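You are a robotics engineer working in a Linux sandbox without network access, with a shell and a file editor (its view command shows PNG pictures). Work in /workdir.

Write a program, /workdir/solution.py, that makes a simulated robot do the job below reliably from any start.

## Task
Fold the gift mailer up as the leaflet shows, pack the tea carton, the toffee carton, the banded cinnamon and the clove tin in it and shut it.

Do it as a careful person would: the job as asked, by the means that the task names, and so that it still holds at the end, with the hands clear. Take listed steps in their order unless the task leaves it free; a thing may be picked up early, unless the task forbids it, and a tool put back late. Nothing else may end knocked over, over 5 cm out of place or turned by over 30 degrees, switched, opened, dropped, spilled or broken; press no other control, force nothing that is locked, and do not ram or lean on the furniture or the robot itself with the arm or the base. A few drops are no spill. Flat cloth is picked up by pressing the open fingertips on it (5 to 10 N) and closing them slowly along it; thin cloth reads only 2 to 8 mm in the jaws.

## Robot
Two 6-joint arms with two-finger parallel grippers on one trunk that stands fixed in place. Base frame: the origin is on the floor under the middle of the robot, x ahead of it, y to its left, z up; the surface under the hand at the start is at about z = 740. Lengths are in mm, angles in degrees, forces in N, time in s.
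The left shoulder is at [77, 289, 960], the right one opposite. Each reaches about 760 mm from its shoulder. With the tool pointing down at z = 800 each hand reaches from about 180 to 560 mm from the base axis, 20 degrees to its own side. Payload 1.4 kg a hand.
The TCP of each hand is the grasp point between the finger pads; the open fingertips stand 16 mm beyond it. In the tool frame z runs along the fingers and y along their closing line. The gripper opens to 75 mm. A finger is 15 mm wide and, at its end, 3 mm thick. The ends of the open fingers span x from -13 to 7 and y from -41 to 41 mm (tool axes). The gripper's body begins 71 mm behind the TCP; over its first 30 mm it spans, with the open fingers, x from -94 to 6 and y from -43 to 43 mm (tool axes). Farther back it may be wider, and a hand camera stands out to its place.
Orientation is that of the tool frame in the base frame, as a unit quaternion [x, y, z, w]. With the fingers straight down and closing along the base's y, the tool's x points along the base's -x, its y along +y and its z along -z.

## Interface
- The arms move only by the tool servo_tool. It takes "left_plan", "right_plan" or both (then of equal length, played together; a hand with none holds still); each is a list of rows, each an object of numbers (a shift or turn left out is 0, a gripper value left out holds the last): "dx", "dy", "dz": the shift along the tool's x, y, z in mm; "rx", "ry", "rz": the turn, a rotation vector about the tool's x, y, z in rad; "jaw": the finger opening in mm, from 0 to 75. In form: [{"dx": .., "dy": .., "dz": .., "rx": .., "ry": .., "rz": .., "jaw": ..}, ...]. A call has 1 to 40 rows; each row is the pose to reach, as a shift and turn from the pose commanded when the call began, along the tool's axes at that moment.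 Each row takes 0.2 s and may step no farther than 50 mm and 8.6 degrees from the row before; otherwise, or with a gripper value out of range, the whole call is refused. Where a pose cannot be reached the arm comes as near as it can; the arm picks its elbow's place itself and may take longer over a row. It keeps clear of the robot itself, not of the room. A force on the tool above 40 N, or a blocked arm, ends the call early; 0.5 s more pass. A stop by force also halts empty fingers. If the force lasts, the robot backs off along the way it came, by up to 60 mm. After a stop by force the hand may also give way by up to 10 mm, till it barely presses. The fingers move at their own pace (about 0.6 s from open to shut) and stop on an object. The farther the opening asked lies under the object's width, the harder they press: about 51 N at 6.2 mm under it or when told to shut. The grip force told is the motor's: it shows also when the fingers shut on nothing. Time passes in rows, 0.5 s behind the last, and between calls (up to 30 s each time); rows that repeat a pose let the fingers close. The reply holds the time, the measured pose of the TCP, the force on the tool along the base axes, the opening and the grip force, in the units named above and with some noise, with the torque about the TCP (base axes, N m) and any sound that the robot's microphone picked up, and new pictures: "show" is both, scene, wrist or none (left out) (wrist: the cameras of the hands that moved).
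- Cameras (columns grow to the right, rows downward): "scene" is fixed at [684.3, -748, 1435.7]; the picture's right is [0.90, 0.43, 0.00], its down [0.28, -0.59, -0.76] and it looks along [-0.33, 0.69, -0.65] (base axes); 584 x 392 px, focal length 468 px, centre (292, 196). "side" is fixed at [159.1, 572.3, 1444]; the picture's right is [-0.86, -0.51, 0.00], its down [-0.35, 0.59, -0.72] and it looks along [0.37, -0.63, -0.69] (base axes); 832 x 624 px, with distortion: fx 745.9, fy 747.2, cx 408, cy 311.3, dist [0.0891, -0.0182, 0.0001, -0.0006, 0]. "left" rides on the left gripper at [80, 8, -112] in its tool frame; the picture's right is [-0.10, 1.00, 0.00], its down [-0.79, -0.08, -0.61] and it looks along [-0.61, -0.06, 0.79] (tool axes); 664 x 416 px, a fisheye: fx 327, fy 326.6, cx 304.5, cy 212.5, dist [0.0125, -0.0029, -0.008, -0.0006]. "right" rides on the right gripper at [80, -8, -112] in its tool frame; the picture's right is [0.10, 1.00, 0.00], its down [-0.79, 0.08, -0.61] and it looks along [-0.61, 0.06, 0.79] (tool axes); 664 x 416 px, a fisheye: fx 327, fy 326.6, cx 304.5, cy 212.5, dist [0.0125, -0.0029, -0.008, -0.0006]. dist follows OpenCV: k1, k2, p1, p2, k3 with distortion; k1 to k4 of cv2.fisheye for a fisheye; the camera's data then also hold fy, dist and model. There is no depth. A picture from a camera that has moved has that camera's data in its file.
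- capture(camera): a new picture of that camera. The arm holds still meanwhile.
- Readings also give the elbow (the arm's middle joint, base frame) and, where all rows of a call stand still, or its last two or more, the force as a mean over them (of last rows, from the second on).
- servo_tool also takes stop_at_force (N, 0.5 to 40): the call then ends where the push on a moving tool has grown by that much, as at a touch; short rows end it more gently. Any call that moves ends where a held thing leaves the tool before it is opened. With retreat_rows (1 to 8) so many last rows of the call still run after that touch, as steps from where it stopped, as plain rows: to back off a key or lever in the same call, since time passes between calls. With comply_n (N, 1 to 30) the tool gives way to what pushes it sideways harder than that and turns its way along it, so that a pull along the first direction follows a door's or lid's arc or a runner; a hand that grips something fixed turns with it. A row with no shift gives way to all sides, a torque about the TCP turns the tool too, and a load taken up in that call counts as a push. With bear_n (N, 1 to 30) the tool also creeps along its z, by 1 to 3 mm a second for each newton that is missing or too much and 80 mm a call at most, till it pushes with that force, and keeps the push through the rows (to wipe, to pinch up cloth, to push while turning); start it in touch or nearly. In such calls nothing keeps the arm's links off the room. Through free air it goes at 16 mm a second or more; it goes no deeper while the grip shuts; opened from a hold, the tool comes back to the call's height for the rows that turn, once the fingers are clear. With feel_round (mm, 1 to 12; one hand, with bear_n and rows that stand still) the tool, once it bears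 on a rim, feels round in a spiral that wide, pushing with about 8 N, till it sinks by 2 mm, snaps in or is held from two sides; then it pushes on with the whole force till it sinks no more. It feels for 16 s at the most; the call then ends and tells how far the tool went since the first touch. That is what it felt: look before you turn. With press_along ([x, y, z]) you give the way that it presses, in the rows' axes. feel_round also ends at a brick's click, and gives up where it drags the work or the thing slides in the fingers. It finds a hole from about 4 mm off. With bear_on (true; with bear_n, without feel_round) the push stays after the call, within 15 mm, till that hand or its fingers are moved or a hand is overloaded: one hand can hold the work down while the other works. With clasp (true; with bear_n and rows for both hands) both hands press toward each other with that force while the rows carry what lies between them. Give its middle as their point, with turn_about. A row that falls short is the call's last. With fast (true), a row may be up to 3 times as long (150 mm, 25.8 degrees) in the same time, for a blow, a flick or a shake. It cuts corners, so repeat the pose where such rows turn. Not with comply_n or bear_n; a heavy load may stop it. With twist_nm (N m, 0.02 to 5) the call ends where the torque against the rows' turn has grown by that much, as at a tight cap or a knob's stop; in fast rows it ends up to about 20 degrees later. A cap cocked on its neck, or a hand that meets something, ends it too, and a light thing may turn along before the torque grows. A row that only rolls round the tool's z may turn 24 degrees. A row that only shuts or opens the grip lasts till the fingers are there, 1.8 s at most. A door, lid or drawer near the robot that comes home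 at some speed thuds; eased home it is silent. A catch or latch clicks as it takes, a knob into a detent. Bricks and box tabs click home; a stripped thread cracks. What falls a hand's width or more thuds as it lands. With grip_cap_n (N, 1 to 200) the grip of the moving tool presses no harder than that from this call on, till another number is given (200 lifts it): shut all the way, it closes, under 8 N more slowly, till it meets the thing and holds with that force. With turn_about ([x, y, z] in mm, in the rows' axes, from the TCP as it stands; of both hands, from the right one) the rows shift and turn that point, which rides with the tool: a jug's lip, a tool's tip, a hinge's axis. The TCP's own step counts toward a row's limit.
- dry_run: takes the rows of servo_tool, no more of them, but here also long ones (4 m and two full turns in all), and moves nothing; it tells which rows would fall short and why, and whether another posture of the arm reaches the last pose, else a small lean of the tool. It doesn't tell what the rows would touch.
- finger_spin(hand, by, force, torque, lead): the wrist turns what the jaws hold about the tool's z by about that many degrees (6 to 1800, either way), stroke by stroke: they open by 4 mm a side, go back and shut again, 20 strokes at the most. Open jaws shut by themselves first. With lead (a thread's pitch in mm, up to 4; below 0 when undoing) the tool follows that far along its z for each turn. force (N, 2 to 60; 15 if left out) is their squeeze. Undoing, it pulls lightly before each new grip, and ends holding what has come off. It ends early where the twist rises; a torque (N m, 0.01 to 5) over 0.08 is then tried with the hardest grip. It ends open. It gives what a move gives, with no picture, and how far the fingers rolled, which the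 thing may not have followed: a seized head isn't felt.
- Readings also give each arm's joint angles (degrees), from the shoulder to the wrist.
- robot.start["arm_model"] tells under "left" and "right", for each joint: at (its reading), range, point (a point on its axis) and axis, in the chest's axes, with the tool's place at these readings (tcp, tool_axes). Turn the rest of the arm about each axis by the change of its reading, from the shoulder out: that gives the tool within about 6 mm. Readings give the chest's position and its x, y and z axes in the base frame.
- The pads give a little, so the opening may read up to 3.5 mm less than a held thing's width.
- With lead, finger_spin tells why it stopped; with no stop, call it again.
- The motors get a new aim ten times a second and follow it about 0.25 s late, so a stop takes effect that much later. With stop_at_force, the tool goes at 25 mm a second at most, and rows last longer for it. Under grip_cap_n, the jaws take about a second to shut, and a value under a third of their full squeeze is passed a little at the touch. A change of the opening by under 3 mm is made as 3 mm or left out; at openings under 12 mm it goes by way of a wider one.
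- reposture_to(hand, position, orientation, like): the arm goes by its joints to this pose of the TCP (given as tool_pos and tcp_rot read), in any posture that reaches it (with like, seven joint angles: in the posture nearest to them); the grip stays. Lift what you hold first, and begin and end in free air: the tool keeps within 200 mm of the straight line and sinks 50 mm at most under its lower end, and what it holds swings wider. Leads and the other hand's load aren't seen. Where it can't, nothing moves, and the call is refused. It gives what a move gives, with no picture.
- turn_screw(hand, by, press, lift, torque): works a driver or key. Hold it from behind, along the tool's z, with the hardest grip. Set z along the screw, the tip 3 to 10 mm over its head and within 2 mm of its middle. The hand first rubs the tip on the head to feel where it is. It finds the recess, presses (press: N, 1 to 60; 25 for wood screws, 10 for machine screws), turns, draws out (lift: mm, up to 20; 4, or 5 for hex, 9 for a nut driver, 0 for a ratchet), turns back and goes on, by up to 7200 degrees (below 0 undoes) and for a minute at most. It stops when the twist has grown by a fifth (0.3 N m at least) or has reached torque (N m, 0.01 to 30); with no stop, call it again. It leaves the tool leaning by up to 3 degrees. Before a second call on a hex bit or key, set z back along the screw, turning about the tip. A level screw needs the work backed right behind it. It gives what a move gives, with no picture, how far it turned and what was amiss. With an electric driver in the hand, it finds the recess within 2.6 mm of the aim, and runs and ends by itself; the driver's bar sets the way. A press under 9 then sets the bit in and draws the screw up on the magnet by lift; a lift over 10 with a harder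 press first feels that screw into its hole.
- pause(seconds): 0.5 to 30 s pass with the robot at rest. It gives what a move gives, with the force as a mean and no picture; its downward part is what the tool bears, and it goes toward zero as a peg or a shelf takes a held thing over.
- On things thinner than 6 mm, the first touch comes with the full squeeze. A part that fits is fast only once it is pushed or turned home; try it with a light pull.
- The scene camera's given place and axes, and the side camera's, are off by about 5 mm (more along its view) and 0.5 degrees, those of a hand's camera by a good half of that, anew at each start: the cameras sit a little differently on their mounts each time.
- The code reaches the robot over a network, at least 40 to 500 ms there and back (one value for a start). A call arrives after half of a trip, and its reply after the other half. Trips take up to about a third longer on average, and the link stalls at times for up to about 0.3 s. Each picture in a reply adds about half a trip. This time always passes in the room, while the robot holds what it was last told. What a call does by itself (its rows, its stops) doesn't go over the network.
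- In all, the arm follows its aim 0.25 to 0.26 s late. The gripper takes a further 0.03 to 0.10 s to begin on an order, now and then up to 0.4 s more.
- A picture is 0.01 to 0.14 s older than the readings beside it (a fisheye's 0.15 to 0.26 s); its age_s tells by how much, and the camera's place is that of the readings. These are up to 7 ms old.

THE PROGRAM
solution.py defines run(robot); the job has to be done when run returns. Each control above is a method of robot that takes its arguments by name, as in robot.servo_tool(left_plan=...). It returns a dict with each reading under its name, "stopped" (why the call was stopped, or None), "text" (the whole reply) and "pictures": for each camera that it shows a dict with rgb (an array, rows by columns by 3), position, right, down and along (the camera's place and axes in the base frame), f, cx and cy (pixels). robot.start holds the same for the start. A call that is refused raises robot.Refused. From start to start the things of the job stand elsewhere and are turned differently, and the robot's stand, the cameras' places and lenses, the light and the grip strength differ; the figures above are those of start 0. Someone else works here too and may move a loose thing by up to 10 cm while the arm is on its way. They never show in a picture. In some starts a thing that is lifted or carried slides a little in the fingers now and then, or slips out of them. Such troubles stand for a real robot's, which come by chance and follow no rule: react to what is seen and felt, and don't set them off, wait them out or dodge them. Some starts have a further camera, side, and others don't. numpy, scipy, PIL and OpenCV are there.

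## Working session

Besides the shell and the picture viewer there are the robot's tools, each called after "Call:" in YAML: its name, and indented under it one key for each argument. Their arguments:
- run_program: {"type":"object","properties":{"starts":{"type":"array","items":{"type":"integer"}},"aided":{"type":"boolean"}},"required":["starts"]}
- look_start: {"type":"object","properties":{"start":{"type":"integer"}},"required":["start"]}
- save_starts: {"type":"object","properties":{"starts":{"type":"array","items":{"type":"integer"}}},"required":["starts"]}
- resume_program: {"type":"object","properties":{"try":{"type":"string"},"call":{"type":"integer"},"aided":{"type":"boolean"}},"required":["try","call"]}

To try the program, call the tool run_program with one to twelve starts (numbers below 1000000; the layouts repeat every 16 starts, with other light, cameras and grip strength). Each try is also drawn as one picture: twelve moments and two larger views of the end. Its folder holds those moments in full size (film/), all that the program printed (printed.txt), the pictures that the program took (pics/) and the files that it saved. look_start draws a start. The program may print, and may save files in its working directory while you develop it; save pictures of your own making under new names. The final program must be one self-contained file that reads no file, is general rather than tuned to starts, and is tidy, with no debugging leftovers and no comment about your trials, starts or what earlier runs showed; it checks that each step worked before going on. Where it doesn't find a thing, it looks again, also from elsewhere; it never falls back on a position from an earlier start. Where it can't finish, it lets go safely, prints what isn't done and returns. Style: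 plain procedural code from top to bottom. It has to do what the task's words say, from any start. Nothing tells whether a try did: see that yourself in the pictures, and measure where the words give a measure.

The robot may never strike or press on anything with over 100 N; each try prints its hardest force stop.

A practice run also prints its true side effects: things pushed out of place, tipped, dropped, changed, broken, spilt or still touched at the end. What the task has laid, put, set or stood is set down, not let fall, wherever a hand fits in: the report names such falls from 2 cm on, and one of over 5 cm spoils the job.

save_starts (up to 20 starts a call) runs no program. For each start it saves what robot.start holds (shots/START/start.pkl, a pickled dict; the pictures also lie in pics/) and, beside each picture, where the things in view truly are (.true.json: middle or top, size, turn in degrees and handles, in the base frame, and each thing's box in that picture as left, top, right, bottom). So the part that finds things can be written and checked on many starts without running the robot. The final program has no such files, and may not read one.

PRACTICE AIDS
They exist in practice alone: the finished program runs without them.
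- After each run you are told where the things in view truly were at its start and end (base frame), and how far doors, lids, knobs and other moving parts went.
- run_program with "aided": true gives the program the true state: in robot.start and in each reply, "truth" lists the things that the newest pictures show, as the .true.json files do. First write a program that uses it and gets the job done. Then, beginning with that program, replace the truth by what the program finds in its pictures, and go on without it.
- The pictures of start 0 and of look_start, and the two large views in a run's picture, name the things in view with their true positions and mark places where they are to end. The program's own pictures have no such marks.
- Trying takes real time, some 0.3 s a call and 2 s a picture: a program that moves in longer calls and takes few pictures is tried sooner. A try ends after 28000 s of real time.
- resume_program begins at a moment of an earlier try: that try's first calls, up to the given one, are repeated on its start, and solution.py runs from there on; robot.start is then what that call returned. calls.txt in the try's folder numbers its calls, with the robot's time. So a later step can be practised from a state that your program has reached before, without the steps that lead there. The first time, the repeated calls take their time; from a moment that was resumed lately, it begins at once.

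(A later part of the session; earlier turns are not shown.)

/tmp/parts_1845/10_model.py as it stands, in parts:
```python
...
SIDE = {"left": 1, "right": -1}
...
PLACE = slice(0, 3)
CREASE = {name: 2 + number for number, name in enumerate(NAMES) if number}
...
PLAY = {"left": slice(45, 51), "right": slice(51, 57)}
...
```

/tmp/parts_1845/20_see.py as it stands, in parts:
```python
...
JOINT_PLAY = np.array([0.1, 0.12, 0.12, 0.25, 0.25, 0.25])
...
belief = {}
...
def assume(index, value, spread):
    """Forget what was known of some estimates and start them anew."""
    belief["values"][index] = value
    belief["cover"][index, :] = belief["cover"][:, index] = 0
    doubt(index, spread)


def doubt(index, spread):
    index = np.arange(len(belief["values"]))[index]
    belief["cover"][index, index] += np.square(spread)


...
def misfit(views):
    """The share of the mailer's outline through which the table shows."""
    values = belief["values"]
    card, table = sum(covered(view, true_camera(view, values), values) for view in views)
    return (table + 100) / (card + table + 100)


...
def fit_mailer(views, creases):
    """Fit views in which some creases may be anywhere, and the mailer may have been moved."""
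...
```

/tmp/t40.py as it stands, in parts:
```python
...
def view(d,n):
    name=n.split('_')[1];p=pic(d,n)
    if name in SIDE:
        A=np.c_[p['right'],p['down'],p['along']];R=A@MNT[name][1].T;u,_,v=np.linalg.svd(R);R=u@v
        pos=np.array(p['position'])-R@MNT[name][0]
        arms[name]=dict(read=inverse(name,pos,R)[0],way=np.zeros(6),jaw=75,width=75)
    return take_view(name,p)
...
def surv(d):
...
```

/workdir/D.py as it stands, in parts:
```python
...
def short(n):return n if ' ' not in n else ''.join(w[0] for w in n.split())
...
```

View /tmp/g.png

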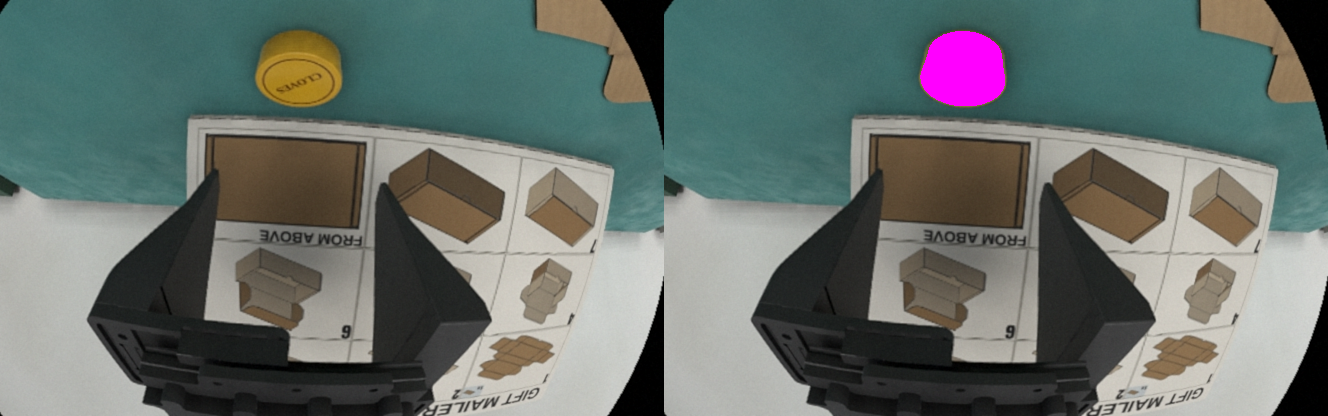

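View /tmp/h.png

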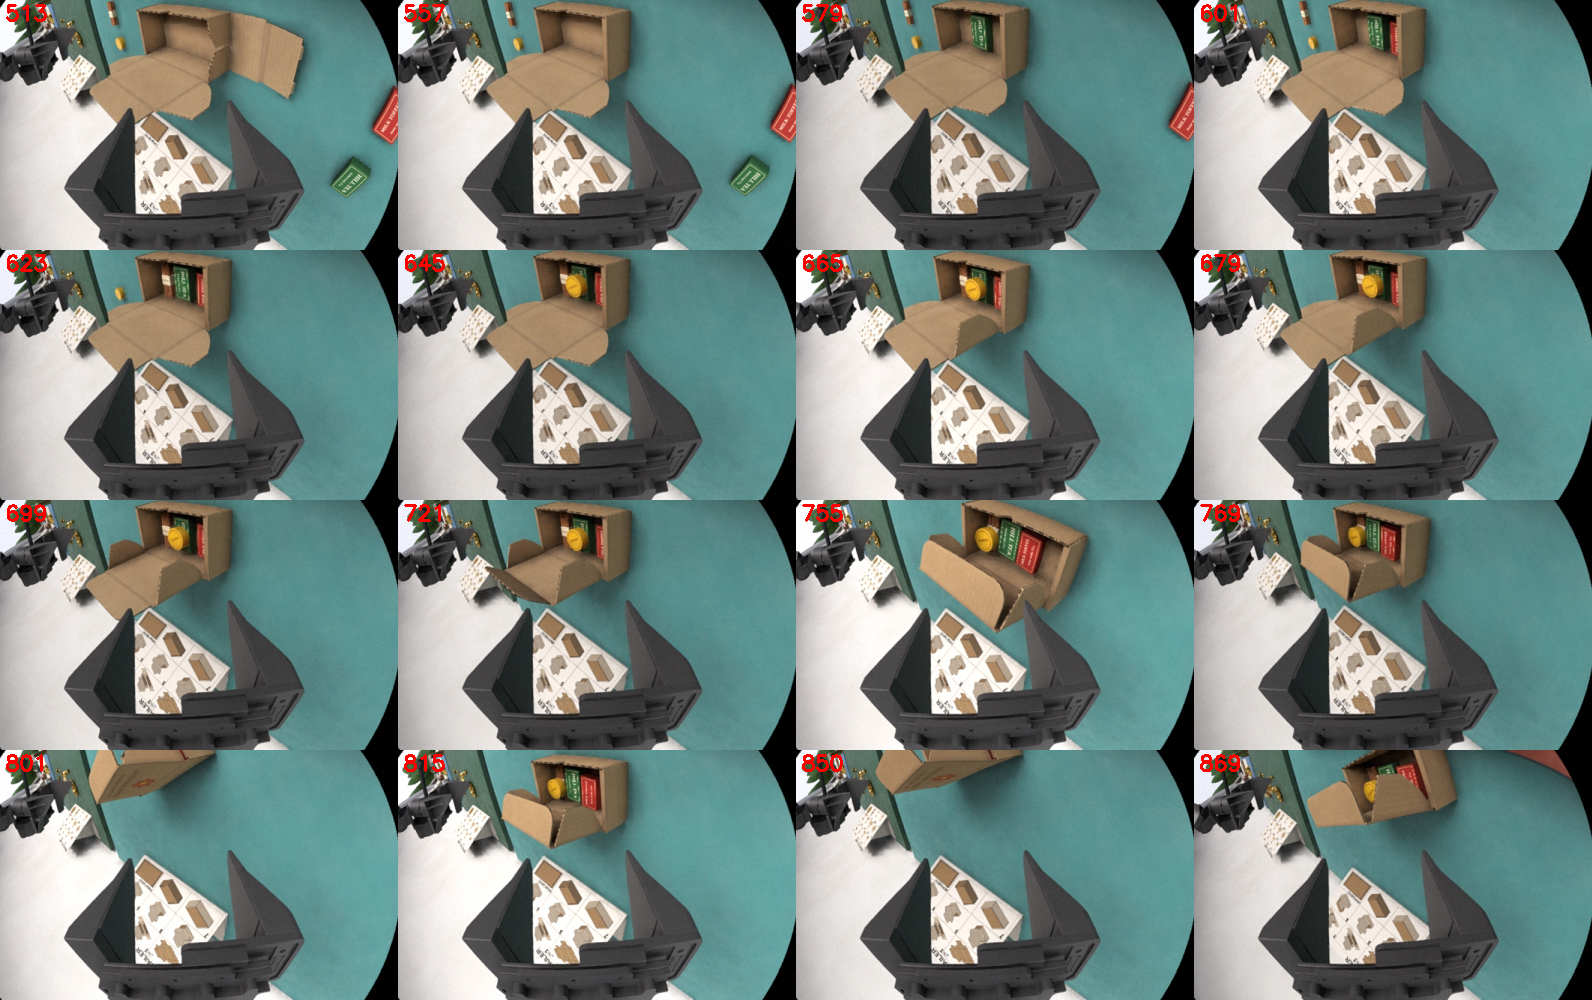

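```bash
cd /workdir; sed -n '/^def set_aside/,/^def make_ready/p;/^def draw_near/,/^def [a-z_]*(.*):$/p;/^def search/,/^def [a-z_]*(.*):$/p' parts/40_arrange.py parts/25_find.py| head -110; head -3 runs/098_start100/calls.txt; cat runs/098_start100/printed.txt | cut -c1-150; sed -n '672,712p' runs/098_start100/calls.txt | tr '\n' ';'
cat > /tmp/t62.py <<'E'
from t40 import *
import D
D.LOG=open('/dev/null','w');D.fit_views=D._fit
def setc(**k):
    for n,a in k.items():
        for c in CREASE:
            if short(c)==n:assume(CREASE[c],a,3)
def show():return str(belief['values'][:3])+' '.join(f"{short(n)}={belief['values'][i]:.0f}" for n,i in CREASE.items() if abs(belief['values'][i])>1.5)
def insp(d,n,exp):
    doubt([CREASE[c] for c in('front','back','lid')],2.5)
    for c,a in exp.items():assume(CREASE[c],a,5)
    for h in SIDE:assume(PLAY[h],0,JOINT_PLAY)
    vs=[view(d,f'{n-2}_left'),view(d,f'{n-1}_right'),view(d,f'{n}_scene')];ok=fit_mailer(vs,exp);print(n,ok,show(),round(misfit(vs),3));return vs
if sys.argv[1]=='100':
    d='/workdir/runs/098_start100';surv(d)
    assume(PLACE,(390,0,0),np.array([15,15,5]));setc(front=90,back=90,lfe=90,lbe=90,rfe=90,rbe=90,li=90,lt=90,lo=90,ri=90,rt=90,ro=90)
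    insp(d,623,{});insp(d,645,{});insp(d,665,{'left wing':92});insp(d,679,{'left wing':92});insp(d,699,{'right wing':92});insp(d,721,{'tuck':41});print(show())
    insp(d,721,{'right wing':92,'left wing':92})
    insp(d,755,{'lid':20,'tuck':70,'right wing':90,'left wing':90})
    im=[cv2.imread(f'{d}/pics/{n}.png') for n in('720_right','724_right','754_right','768_right')]
    cv2.imwrite('/tmp/g.png',np.vstack([np.hstack(im[:2]),np.hstack(im[2:])]))
else:
    d='/workdir/runs/098_start92';surv(d)
    assume(PLACE,(400,5,0),np.array([15,15,5]));setc(front=84,back=80,lfe=90,lbe=88,rfe=90,rbe=88,li=12,ri=22)
    insp(d,289,{'left inner':13,'right inner':22});insp(d,339,{'right outer':90,'right top':90,'right inner':90})
    insp(d,339,{'left inner':13})
    insp(d,388,{'left outer':90,'left top':90,'left inner':90})
    im=[cv2.imread(f'{d}/pics/{n}.png') for n in('337_left','345_left','386_left','433_left')]
    cv2.imwrite('/tmp/h.png',np.vstack([np.hstack(im[:2]),np.hstack(im[2:])]))
E
python /tmp/t62.py 100 & python /tmp/t62.py 92; wait
```

```text
def search(robot, names, views=()):
    """Find goods on the table, looking from more and more places."""
    for pose in ((0, 15), (35, 15), (-35, 15), (10, 40), None):
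        found = {name: find_good(views, name) for name in names if views}
        room.update({name: seen for name, seen in found.items() if seen is not None})
        names = [name for name in names if found.get(name) is None]
        if not names:
            return
        if pose:
            views = overview(robot, *pose) + [photograph(robot, "scene")]
    raise Trouble("not found: " + ", ".join(names))


def work_place():
def draw_near(robot, hand, name):
    """Slide a good that lies too far off or too close in for a grip, by a finger on its top."""
    out = unit((room[name][:3] - shoulder(hand)) * (1, 1, 0)) if room[name][0] > 300 else -X
    top = GOODS[name][2] * Z
    rots = [aim(out * slope - Z, np.cross(Z, out) * SIDE[hand])
            for slope in (0.4, 0.6, 0.8, 1, 1.3)]
    rot = next((rot for rot in rots if leeway(hand, room[name][:3] + 20 * out + top, rot) > 10),
               rots[-1])
    travel(robot, hand, room[name][:3] - 15 * out + 90 * Z, rot, jaw=75, settle=2)
    seen = find_good([photograph(robot, hand)], name, near=room[name][:3])
    if seen is None:
        raise Trouble(f"the {name} is not where it was")
    place = seen[:3] + top - 4 * out
    others = np.array([room[other][:3] for other in GOODS if other != name])
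    length = np.clip(np.linalg.norm(place - shoulder(hand)) - 500, 40, 170)
    ends = [place - length * turn(Z, angle) @ out for angle in (0, 20, -20, 40, -40)]
    end = max(ends, key=lambda end: min(90, np.linalg.norm(
        np.linspace(place, end, 8)[2:, None] - others, axis=2).min()))
    hold_down(robot, hand, place, rot, 5, 0)
    pull = 2.5 * unit(end - place) - 5 * Z
    move(robot, hand, (place, rot, pull), (end, rot, pull), step=8, settle=2)
    room[name] = np.r_[where(hand)[0][:2], TABLE, seen[3]]
    lift_off(robot, hand, 70)


def set_aside(robot, hand, name, distance):
def set_aside(robot, hand, name, distance):
    """Carry a good, low over the table, to a free spot beside the work."""
    free = ((distance > 80) & (room["table"] > 55) & (GRID[..., 0] > 348)
            & (np.linalg.norm((GRID - shoulder(hand))[..., :2], axis=2) < 470))
    for other in set(GOODS) - {name}:
        free &= np.linalg.norm((GRID - room[other][:3])[..., :2], axis=2) > 115
    spots = sorted(GRID[free][::3], key=lambda spot: np.linalg.norm(spot - room[name][:3]))
    goals = (np.r_[spot[:2], TABLE, 0] for spot in spots)
    goal = next((goal for goal in goals if min(
        leeway(hand, *grip_at(goal - (short, 0, 0, 0), holding(), lift), GRIP)
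        for short, lift in ((0, 0), (0, 80), (12, 0))) > 18), None)
    if goal is None:
        raise Trouble(f"there is no free spot for the {name}")
    grip = take(robot, hand, name, ANY_HOLD)
    if grip is None:
        return False
    hold = grip[1]
    move(robot, hand, grip_at(*grip, 32), point=GRIP, step=12, settle=0, patience=0)
    travel(robot, hand, *grip_at(goal, hold, 32), GRIP, settle=0, patience=0)
    set_down(robot, hand, name, goal, hold)
    move(robot, hand, grip_at(goal, hold, 90), point=GRIP, settle=0)
    return True


def make_ready(robot, name):
1 2.9 s servo_tool
2 5.9 s servo_tool
3 6.1 s capture
trouble: a move ended early (stopped in row 9 (right hand): the arm was blocked; the commanded pose is now the measured one)
trouble: the mailer has moved
trouble: a move ended early (out of reach)
trouble: could not fold: lid, tuck
not done: shut
672 1631.2 s servo_tool;673 1634.2 s servo_tool;674 1634.4 s capture;675 1639.8 s servo_tool;676 1641.5 s servo_tool;677 1643.0 s servo_tool;678 1644.3 s servo_tool;679 1645.7 s servo_tool;680 1646.8 s servo_tool;681 1650.4 s servo_tool;682 1652.1 s servo_tool;683 1653.4 s servo_tool;684 1654.8 s servo_tool;685 1656.1 s servo_tool;686 1657.5 s servo_tool;687 1658.9 s servo_tool;688 1660.2 s servo_tool;689 1661.9 s servo_tool;690 1663.1 s servo_tool;691 1666.2 s servo_tool;692 1667.5 s servo_tool;693 1669.6 s servo_tool;694 1672.2 s servo_tool;695 1675.2 s servo_tool;696 1676.1 s reposture_to;697 1677.9 s servo_tool;698 1680.0 s servo_tool;699 1682.4 s servo_tool;700 1687.8 s servo_tool;701 1688.8 s reposture_to;702 1692.1 s servo_tool;703 1692.4 s capture;704 1692.8 s capture;705 1693.2 s capture;706 1703.3 s servo_tool;707 1705.6 s servo_tool;708 1708.8 s servo_tool;709 1710.1 s servo_tool;710 1711.2 s servo_tool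;711 1711.6 s capture;712 1716.0 s servo_tool;289 True [394.2  20.1   0. ]front=82 back=77 lfe=90 lbe=87 li=13 rfe=91 rbe=88 ri=24 0.001
339 True [392.2  22.8   1.2]front=87 back=88 lfe=89 lbe=87 li=13 rfe=91 rbe=87 ro=91 rt=30 ri=110 0.001
339 True [392.2  22.8   1.2]front=88 back=89 lfe=89 lbe=87 li=13 rfe=91 rbe=87 ro=91 rt=30 ri=110 0.001
388 True [393.3  23.1   0.2]front=89 back=90 lfe=89 lbe=87 lt=52 li=51 rfe=91 rbe=86 ro=91 rt=30 ri=110 0.001
623 True [373.6  -8.   -0.2]front=90 back=90 lid=-2 lfe=90 lbe=90 lo=90 lt=90 li=90 rfe=90 rbe=90 ro=90 rt=90 ri=90 0.001
645 True [373.6  -8.5  -0.3]front=90 back=91 lid=-3 lfe=90 lbe=90 lo=90 lt=90 li=90 rfe=90 rbe=90 ro=90 rt=90 ri=90 0.002
665 True [370.1 -10.2  -2.5]front=90 back=91 lfe=90 lbe=90 lw=93 lo=90 lt=90 li=90 rfe=90 rbe=90 ro=90 rt=90 ri=90 0.002
679 True [382.9   0.2  -0.2]front=90 back=90 lfe=90 lbe=90 lw=92 lo=90 lt=89 li=90 rfe=90 rbe=90 ro=90 rt=90 ri=89 0.003
699 True [379.   -0.2  -0.2]front=89 back=89 lfe=90 lbe=90 lw=91 lo=90 lt=89 li=89 rfe=89 rbe=90 rw=94 ro=90 rt=90 ri=89 0.002
721 True [376.5   1.3   0.1]front=89 back=90 lid=2 tuck=39 lfe=90 lbe=90 lw=91 lo=90 lt=89 li=89 rfe=89 rbe=90 rw=95 ro=90 rt=90 ri=89 0.001
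[376.5   1.3   0.1]front=89 back=90 lid=2 tuck=39 lfe=90 lbe=90 lw=91 lo=90 lt=89 li=89 rfe=89 rbe=90 rw=95 ro=90 rt=90 ri=89
721 True [376.2   1.3   0.1]front=89 back=90 lid=3 tuck=39 lfe=90 lbe=90 lw=91 lo=90 lt=89 li=89 rfe=89 rbe=90 rw=94 ro=90 rt=90 ri=89 0.001
755 True [375.8  98.9  -7.8]front=89 back=87 lid=19 tuck=89 lfe=90 lbe=90 lw=91 lo=90 lt=89 li=90 rfe=90 rbe=90 rw=88 ro=90 rt=90 ri=89 0.004
```

View /tmp/g.png

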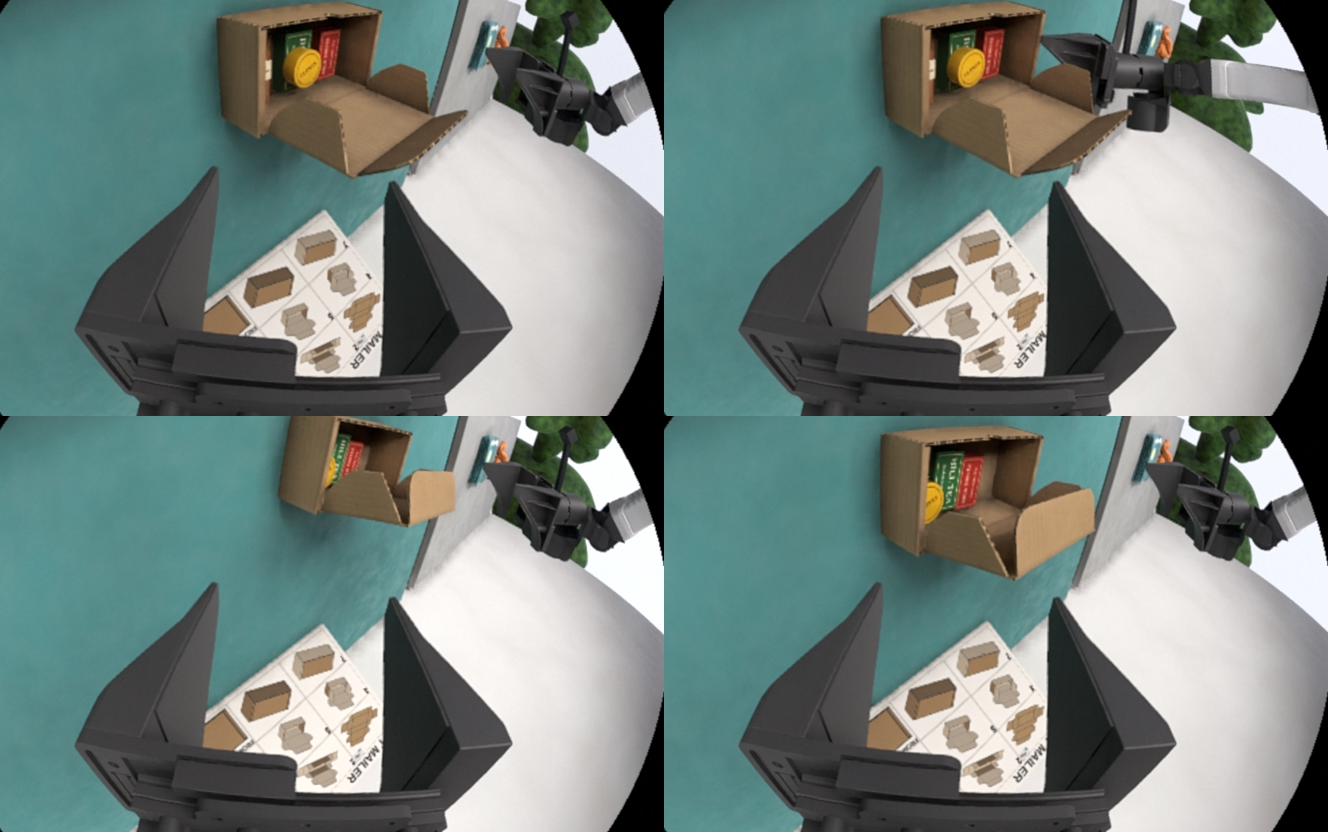

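View /tmp/h.png

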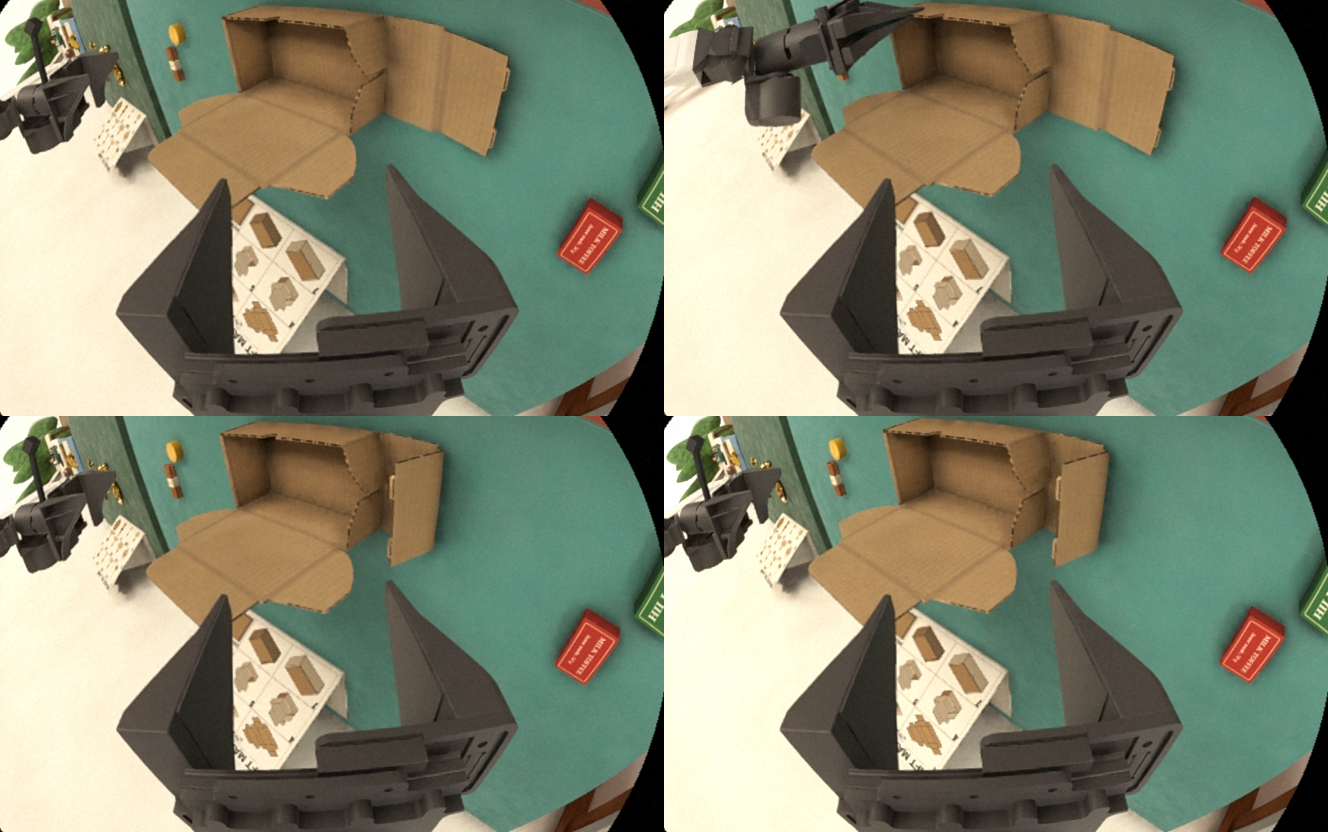

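```bash
cd /workdir; cat > /tmp/t63.py <<'E'
import cv2,numpy as np
d='/workdir/runs/098_start100/pics/'
def c(n):
    i=cv2.imread(d+n+'.png');return cv2.putText(cv2.resize(i[70:250,110:400],None,fx=1.5,fy=1.5,interpolation=cv2.INTER_CUBIC),n[:3],(5,20),0,.7,(0,0,255),2)
def w(n):return cv2.putText(cv2.resize(cv2.imread(d+n+'.png'),(435,270),interpolation=cv2.INTER_AREA),n[:3],(5,20),0,.7,(0,0,255),2)
cv2.imwrite('/tmp/g.png',np.vstack([np.hstack([c(n) for n in('755_scene','769_scene','801_scene')]),np.hstack([c(n) for n in('815_scene','850_scene','869_scene')]),np.hstack([w(n) for n in('772_right','800_right','807_left')])]))
E
python /tmp/t63.py; ls runs/098_start100/film; sed -n '712,800p' runs/098_start100/calls.txt | awk '{printf "%s:%s%s ",$1,$2,substr($4,1,1)}'; grep -E '^(wedge|in |free|pressed)' runs/094_start84/log.txt runs/094_start75/log.txt | cut -c1-220
```

```text
00_0s.png
01_73s.png
02_195s.png
03_355s.png
04_628s.png
05_830s.png
06_1174s.png
07_1418s.png
08_1628s.png
09_1819s.png
10_1953s.png
11_2044s.png
712:1716.0s 713:1717.4s 714:1719.5s 715:1721.3s 716:1726.3s 717:1726.5c 718:1726.8c 719:1727.2c 720:1730.1s 721:1733.0s 722:1733.4c 723:1739.0s 724:1740.4s 725:1741.7s 726:1743.1s 727:1744.4s 728:1745.6s 729:1748.8s 730:1750.1s 731:1751.5s 732:1752.8s 733:1754.1s 734:1755.4s 735:1756.8s 736:1758.0s 737:1763.3s 738:1764.9s 739:1767.0s 740:1770.1s 741:1772.0s 742:1774.0s 743:1776.4s 744:1807.1p 745:1808.4s 746:1812.2s 747:1818.6s 748:1818.8c 749:1819.2c 750:1819.6c 751:1830.1s 752:1832.4s 753:1835.6s 754:1836.9s 755:1838.0s 756:1838.2c 757:1841.6s 758:1843.0s 759:1845.7s 760:1847.5s 761:1852.5s 762:1852.8c 763:1853.1c 764:1853.5c 765:1858.4s 766:1862.2s 767:1862.5c 768:1862.8c 769:1867.3s 770:1870.3s 771:1870.5c 772:1874.7s 773:1876.1s 774:1877.4s 775:1878.8s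 776:1880.1s 777:1881.3s 778:1884.5s 779:1885.6s 780:1887.0s 781:1888.4s 782:1889.7s 783:1891.1s 784:1892.4s 785:1893.5s 786:1898.9s 787:1900.5s 788:1902.4s 789:1905.2s 790:1907.1s 791:1909.2s 792:1911.6s 793:1942.3p 794:1945.2s 795:1951.7s 796:1951.9c 797:1952.3c 798:1952.7c 799:1964.5s 800:1966.8s runs/094_start84/log.txt:wedge [391 5 -1] front=91? back=91 lid=8 tuck=137 lfe=90 lbe=90 lw=88 lo=90 lt=91 li=89 rfe=90? rbe=90? rw=95 ro=90? rt=82 ri=97?
runs/094_start84/log.txt:in [386 6 -2] front=91 back=91 lid=75 tuck=138 lfe=90? lbe=90? lw=88? lo=90? lt=90 li=89? rfe=90 rbe=90? rw=95 ro=90 rt=82 ri=97
runs/094_start84/log.txt:free [388 2 -1] front=89 back=91 lid=79 tuck=99 lfe=90 lbe=90 lw=89 lo=90 lt=90 li=89 rfe=90? rbe=90? rw=95? ro=90? rt=82? ri=97?
runs/094_start84/log.txt:pressed [388 1 -1] front=89 back=91 lid=92 tuck=88 lfe=90 lbe=90 lw=89 lo=90 lt=90 li=89 rfe=90? rbe=90? rw=95? ro=90? rt=82? ri=97?
runs/094_start75/log.txt:wedge [384 0 -4] front=90 back=91 lid=8 tuck=134 lfe=90? lbe=90? lw=94 lo=90 lt=90 li=89 rfe=90? rbe=90? rw=94 ro=90? rt=84 ri=96?
runs/094_start75/log.txt:in [386 1 -4] front=90 back=91 lid=74 tuck=131 lfe=90? lbe=90? lw=94? lo=90? lt=90? li=89? rfe=90 rbe=90 rw=94 ro=90 rt=84 ri=96
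runs/094_start75/log.txt:free [384 -3 -5] front=89 back=91 lid=78 tuck=100 lfe=90? lbe=90? lw=94 lo=90 lt=90 li=89 rfe=90? rbe=90? rw=94 ro=90? rt=84 ri=96?
runs/094_start75/log.txt:pressed [384 -3 -4] front=89 back=91 lid=91 tuck=88 lfe=90? lbe=90? lw=94 lo=90 lt=90 li=89 rfe=90? rbe=90? rw=94 ro=90? rt=84 ri=96?
```

View /tmp/g.png

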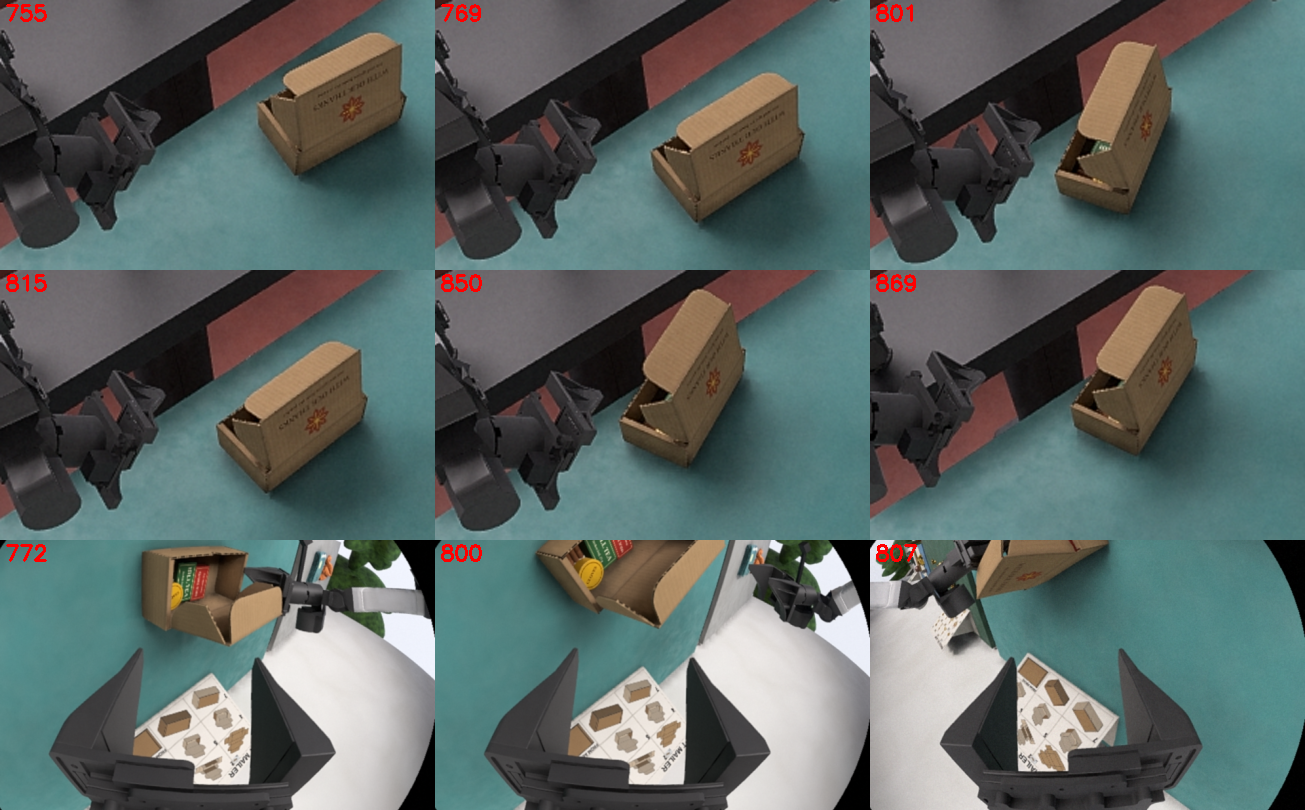

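```bash
cd /workdir; wc -l parts/* solution.py; cat parts/40_arrange.py
```

```text
   211 parts/10_model.py
   335 parts/20_see.py
   131 parts/25_find.py
   240 parts/30_move.py
    77 parts/35_goods.py
   281 parts/40_arrange.py
   374 parts/50_fold.py
    44 parts/60_pack.py
    99 parts/70_shut.py
   198 parts/80_steps.py
    17 parts/90_run.py
  1976 solution.py
  3983 total


# ------------------------------------------------------------ making room

CENTRE = np.array([45, 0, 0])
WORK = 438
ANY_HOLD = [holding(pitch, roll) for roll in (0, 9, -9) for pitch in (PITCH, 20, 0, -20)]


def shoulder(hand):
    return np.array([60, 300 * SIDE[hand], TABLE])


def nearest_hand(place):
    return "left" if place[1] > -30 else "right"


def overview(robot, swing, pitch):
    """Pictures of the table from both hands, held high and swung outward by so many degrees."""
    for hand, side in SIDE.items():
        heading = turn(Z, swing * side)
        travel(robot, hand, shoulder(hand) + heading @ (250, 0, 250), heading @ holding(pitch),
               jaw=75, settle=3)
    return [photograph(robot, hand) for hand in SIDE]


def fixed_cameras(robot):
    return [name for name in robot.start["pictures"] if name not in SIDE]


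def survey(robot):
    """Find the blank, learn the errors of cameras and arms from it, and chart the table."""
    close = overview(robot, -25, 25)
    for pose in ((10, 5), (35, 20), (-5, 45)):
        close += overview(robot, *pose)
        fixed = [photograph(robot, name) for name in fixed_cameras(robot)]
        place, match = find_blank(fixed + close)
        say('blank',place,match)
        if match > 0.5:
            break
    else:
        raise Trouble("the mailer's blank was not found")
    for hand in SIDE:
        fit_fingertips([view for view in close if view["name"] == hand])
    assume(PLACE, place, np.array([15, 15, 4]))
    fit_views(fixed)
    fit_views(close, (40, 30, 20, 12, 6, 4, 3, 3))
    map_table(fixed + close)
    return fixed + close


def search(robot, names, views=()):
    """Find goods on the table, looking from more and more places."""
    for pose in ((0, 15), (35, 15), (-35, 15), (10, 40), None):
        found = {name: find_good(views, name) for name in names if views}
        room.update({name: seen for name, seen in found.items() if seen is not None})
        names = [name for name in names if found.get(name) is None]
        if not names:
            return
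        if pose:
            views = overview(robot, *pose) + [photograph(robot, "scene")]
    raise Trouble("not found: " + ", ".join(names))


def work_place():
    """Where the blank's middle can lie before the robot, clear of the leaflet and the edge."""
    places = np.outer(np.arange(348, 484, 4.0), X)
    ahead = charted(room["clear"], places[:, None] + [(241, y, 0) for y in (-90, 0, 90)]).min(1)
    behind = charted(room["table"], places[:, None] + [(-175, y, 0) for y in (-200, 200)]).max(1)
    cost = (np.abs(places[:, 0] - WORK) + 9 * np.maximum(10 - ahead, 0)
            + 3 * np.maximum(8 - behind, 0) + 999 * (ahead == 0))
    return places[cost.argmin()]


def astray():
    """The shift and turn that would bring the mailer to its place, and how much is too much.

    Close to the trunk the flat blank lies askew, which leaves a hand room at its front edge.
    Once the lid stands up, clear of the leaflet, the mailer can move out.
    """
    ahead = room["middle"][0]
    yaw = np.interp(ahead, (368, 424), (34, 0))
    if folded("front") > 50:
        ahead, yaw = WORK if folded("back") > 60 else ahead, 0
    shift = (ahead * X - at(*CENTRE)) * (1, 1, 0)
    return shift, wrap(yaw - belief["values"][2]), np.interp(ahead, (365, WORK), (7, 11))


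def swept():
    """How far each cell is from all that the blank, and later the hands, will pass over."""
    start, shift = belief["values"][PLACE], astray()[0]
    passed = np.any([footprint(start + shift * part) for part in np.linspace(0, 1, 12)], axis=0)
    return CELL * distance_transform_edt(~passed & (np.abs(GRID[..., 1]) > 300))


def draw_near(robot, hand, name):
    """Slide a good that lies too far off or too close in for a grip, by a finger on its top."""
    out = unit((room[name][:3] - shoulder(hand)) * (1, 1, 0)) if room[name][0] > 300 else -X
    top = GOODS[name][2] * Z
    rots = [aim(out * slope - Z, np.cross(Z, out) * SIDE[hand])
            for slope in (0.4, 0.6, 0.8, 1, 1.3)]
    rot = next((rot for rot in rots if leeway(hand, room[name][:3] + 20 * out + top, rot) > 10),
               rots[-1])
    travel(robot, hand, room[name][:3] - 15 * out + 90 * Z, rot, jaw=75, settle=2)
    seen = find_good([photograph(robot, hand)], name, near=room[name][:3])
    if seen is None:
        raise Trouble(f"the {name} is not where it was")
    place = seen[:3] + top - 4 * out
    others = np.array([room[other][:3] for other in GOODS if other != name])
    length = np.clip(np.linalg.norm(place - shoulder(hand)) - 500, 40, 170)
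    ends = [place - length * turn(Z, angle) @ out for angle in (0, 20, -20, 40, -40)]
    end = max(ends, key=lambda end: min(90, np.linalg.norm(
        np.linspace(place, end, 8)[2:, None] - others, axis=2).min()))
    hold_down(robot, hand, place, rot, 5, 0)
    pull = 2.5 * unit(end - place) - 5 * Z
    move(robot, hand, (place, rot, pull), (end, rot, pull), step=8, settle=2)
    room[name] = np.r_[where(hand)[0][:2], TABLE, seen[3]]
    lift_off(robot, hand, 70)


def set_aside(robot, hand, name, distance):
    """Carry a good, low over the table, to a free spot beside the work."""
    free = ((distance > 80) & (room["table"] > 55) & (GRID[..., 0] > 348)
            & (np.linalg.norm((GRID - shoulder(hand))[..., :2], axis=2) < 470))
    for other in set(GOODS) - {name}:
        free &= np.linalg.norm((GRID - room[other][:3])[..., :2], axis=2) > 115
    spots = sorted(GRID[free][::3], key=lambda spot: np.linalg.norm(spot - room[name][:3]))
    goals = (np.r_[spot[:2], TABLE, 0] for spot in spots)
    goal = next((goal for goal in goals if min(
        leeway(hand, *grip_at(goal - (short, 0, 0, 0), holding(), lift), GRIP)
        for short, lift in ((0, 0), (0, 80), (12, 0))) > 18), None)
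    if goal is None:
        raise Trouble(f"there is no free spot for the {name}")
    grip = take(robot, hand, name, ANY_HOLD)
    if grip is None:
        return False
    hold = grip[1]
    move(robot, hand, grip_at(*grip, 32), point=GRIP, step=12, settle=0, patience=0)
    travel(robot, hand, *grip_at(goal, hold, 32), GRIP, settle=0, patience=0)
    set_down(robot, hand, name, goal, hold)
    move(robot, hand, grip_at(goal, hold, 90), point=GRIP, settle=0)
    return True


def make_ready(robot, name):
    """See to it that a good lies out of the way, where it can be gripped for packing."""
    distance = swept()
    for _ in range(6):
        pose = room[name]
        hand = nearest_hand(pose)
        if (charted(distance, corners(name, pose)).min() > 35
                and choose_grip(hand, name, pose, [holding()])):
            return
        try:
            if choose_grip(hand, name, pose, ANY_HOLD) is None:
                draw_near(robot, hand, name)
            elif set_aside(robot, hand, name, distance):
                return
            else:
                search(robot, [name])
        except Trouble as trouble:
            recover(robot, trouble)
            search(robot, [name])
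    raise Trouble(f"the {name} could not be set ready")


def make_way(robot, hand):
    travel(robot, hand, np.array([320, 350 * SIDE[hand], TABLE + 240]), holding(10))


def recover(robot, trouble):
    """After a move that went wrong, set down what is held, let go and take both hands away."""
    print("trouble:", trouble)
    say('RECOVER',trouble)
    for hand, side in SIDE.items():
        place, rot = where(hand)
        with suppress(Trouble):
            if arms[hand]["jaw"] == 0 and arms[hand]["width"] > 24:
                if np.linalg.norm((place - at(0, 0, 0))[:2]) < 170:
                    above, place = np.r_[place[:2], TABLE + 110], at(0, 230 * side, 110)
                    move(robot, hand, (above, rot), (place, rot))
                place[2] = TABLE + 8
            move(robot, hand, (place, rot), step=8, settle=2)
        with suppress(Trouble):
            set_jaws(robot, hand, min(arms[hand]["width"] + 20, 75))
        with suppress(Trouble):
            if place[2] < TABLE + 150:
                back = 60 * rot[:, 2] * (rot[0, 2] < 0, 1, 1)
                move(robot, hand, (place - back + 40 * Z, rot), step=12)
        with suppress(Trouble):
            make_way(robot, hand)
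        with suppress(robot.Refused):
            take_up_command(robot, hand)


def still_there(robot, hand):
    """Look from above whether the mailer is where it was last seen."""
    before = at(0, 0, 0)
    doubt(PLACE, (3, 3, 1))
    return misfit(look(robot, hand)) < 0.08 and np.linalg.norm(at(0, 0, 0) - before) < 15


def best_stroke(strokes):
    """Of strokes (hand, places, cost), the one that gets farthest, and tool axes for it.

    A finger that is pushed away from the robot digs into the table, so pulls are preferred.
    """
    plans = []
    for (hand, places, cost), pitch, spin in product(strokes, (0, 22), (0, -45, 45, -90, 90)):
        rot = turn(Y, -pitch) @ turn(Z, spin) @ TOOL_DOWN
        good = list(takewhile(lambda place: charted(room["table"], place) > 18
                              and leeway(hand, place, rot) > 12, places))
        if len(good) > 3:
            away = max(unit(good[-1] - good[0])[0], 0)
            cost += abs(spin) / 200 + pitch / 8 + away * (3 + pitch)
            plans.append((len(good) - cost, hand, np.array(good), rot))
    if not plans:
        raise Trouble("the blank lies out of reach")
    return max(plans, key=lambda plan: plan[0])[1:]


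def drag_blank(robot, shift):
    """Press two fingertips on the blank and slide it as far as one hand can, up to a shift."""
    shifts = np.linspace(0 * shift, 1.15 * shift, 16)
    hand, places, rot = best_stroke(
        (hand, at(x, y, CARD) + shifts, np.hypot(x - CENTRE[0], y) / 30)
        for hand in SIDE for x in (-50, 0, 50, 120, 185) for y in (-45, 0, 45))
    travel(robot, hand, places[0] + 75 * Z, rot, jaw=75, settle=2)
    if still_there(robot, hand):
        pull = 6 * unit(shift) - 12 * Z
        hold_down(robot, hand, places[0], rot, 12, 75)
        move(robot, hand, (places[0], rot, pull), (places[-1], rot, pull), step=11, settle=3)
        rep(('dragged',len(places),local(places[0]),local(places[-1])),hand)
        lift_off(robot, hand, 100)


def swing_blank(robot, angle):
    """Pin the blank's middle with one hand, and push it round by an edge with the other."""
    middle, way, strokes = at(*CENTRE), np.sign(angle), []
    for x, y, cost in ((58, 205, 0), (-58, -205, 0), (252, -93, 0), (-120, -118, 10),
                       (-90, 155, 12), (188, -149, 12)):
        arc = [middle + turn(Z, part) @ (at(x, y * way, 0) - middle)
               for part in np.r_[-5 * way, -2.5 * way, steps(0, angle, 4)]]
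        strokes += [(hand, list(takewhile(lambda place: side * (place - middle)[1] > 60, arc)),
                     cost) for hand, side in SIDE.items()]
    hand, places, rot = best_stroke(strokes)
    pin = aim(np.array([0.4, 0.6 * SIDE[hand], -1]), -X)
    travel(robot, OTHER[hand], middle + 80 * Z, pin, jaw=75, settle=2)
    if not still_there(robot, OTHER[hand]):
        return
    hold_down(robot, OTHER[hand], middle + CARD * Z, pin, 8, 0)
    travel(robot, hand, places[0] + 60 * Z, rot, jaw=0)
    hold_down(robot, hand, places[0], rot, 5, 0)
    places[:, 2] = where(hand)[0][2]
    stops = [(place, rot, 3 * push - 4 * Z)
             for place, push in zip(places, unit(np.gradient(places, axis=0)))]
    move(robot, hand, *stops[:-1], step=12, settle=2)
    follow(robot, hand, [(*stop, 0) for stop in (stops[-2], stops[-1], stops[-1])], most=4)
    rep(('swung',len(places),local(places[0]),local(places[-1])),hand)
    move(robot, hand, (places[-2], rot), (places[-2] + 80 * Z, rot), step=20)
    lift_off(robot, OTHER[hand], 80)


def lay_blank(robot):
    """Slide and turn the blank till it lies at the work place."""
    for tolerance in [1] * 9 + [1.4] * 7:
        shift, angle, slack = astray()
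        askew = abs(angle) > 4 * tolerance
        try:
            if np.linalg.norm(shift / (slack, 18, 1)) > tolerance + askew * (shift[0] > -slack):
                drag_blank(robot, shift)
            elif askew:
                swing_blank(robot, angle)
            else:
                return
        except Trouble as trouble:
            recover(robot, trouble)
        views = overview(robot, -25, 25) + [photograph(robot, "scene")]
        assume(PLACE, find_blank(views)[0], np.array([8, 8, 3]))
        fit_views(views)
    raise Trouble("the blank could not be laid straight")
```

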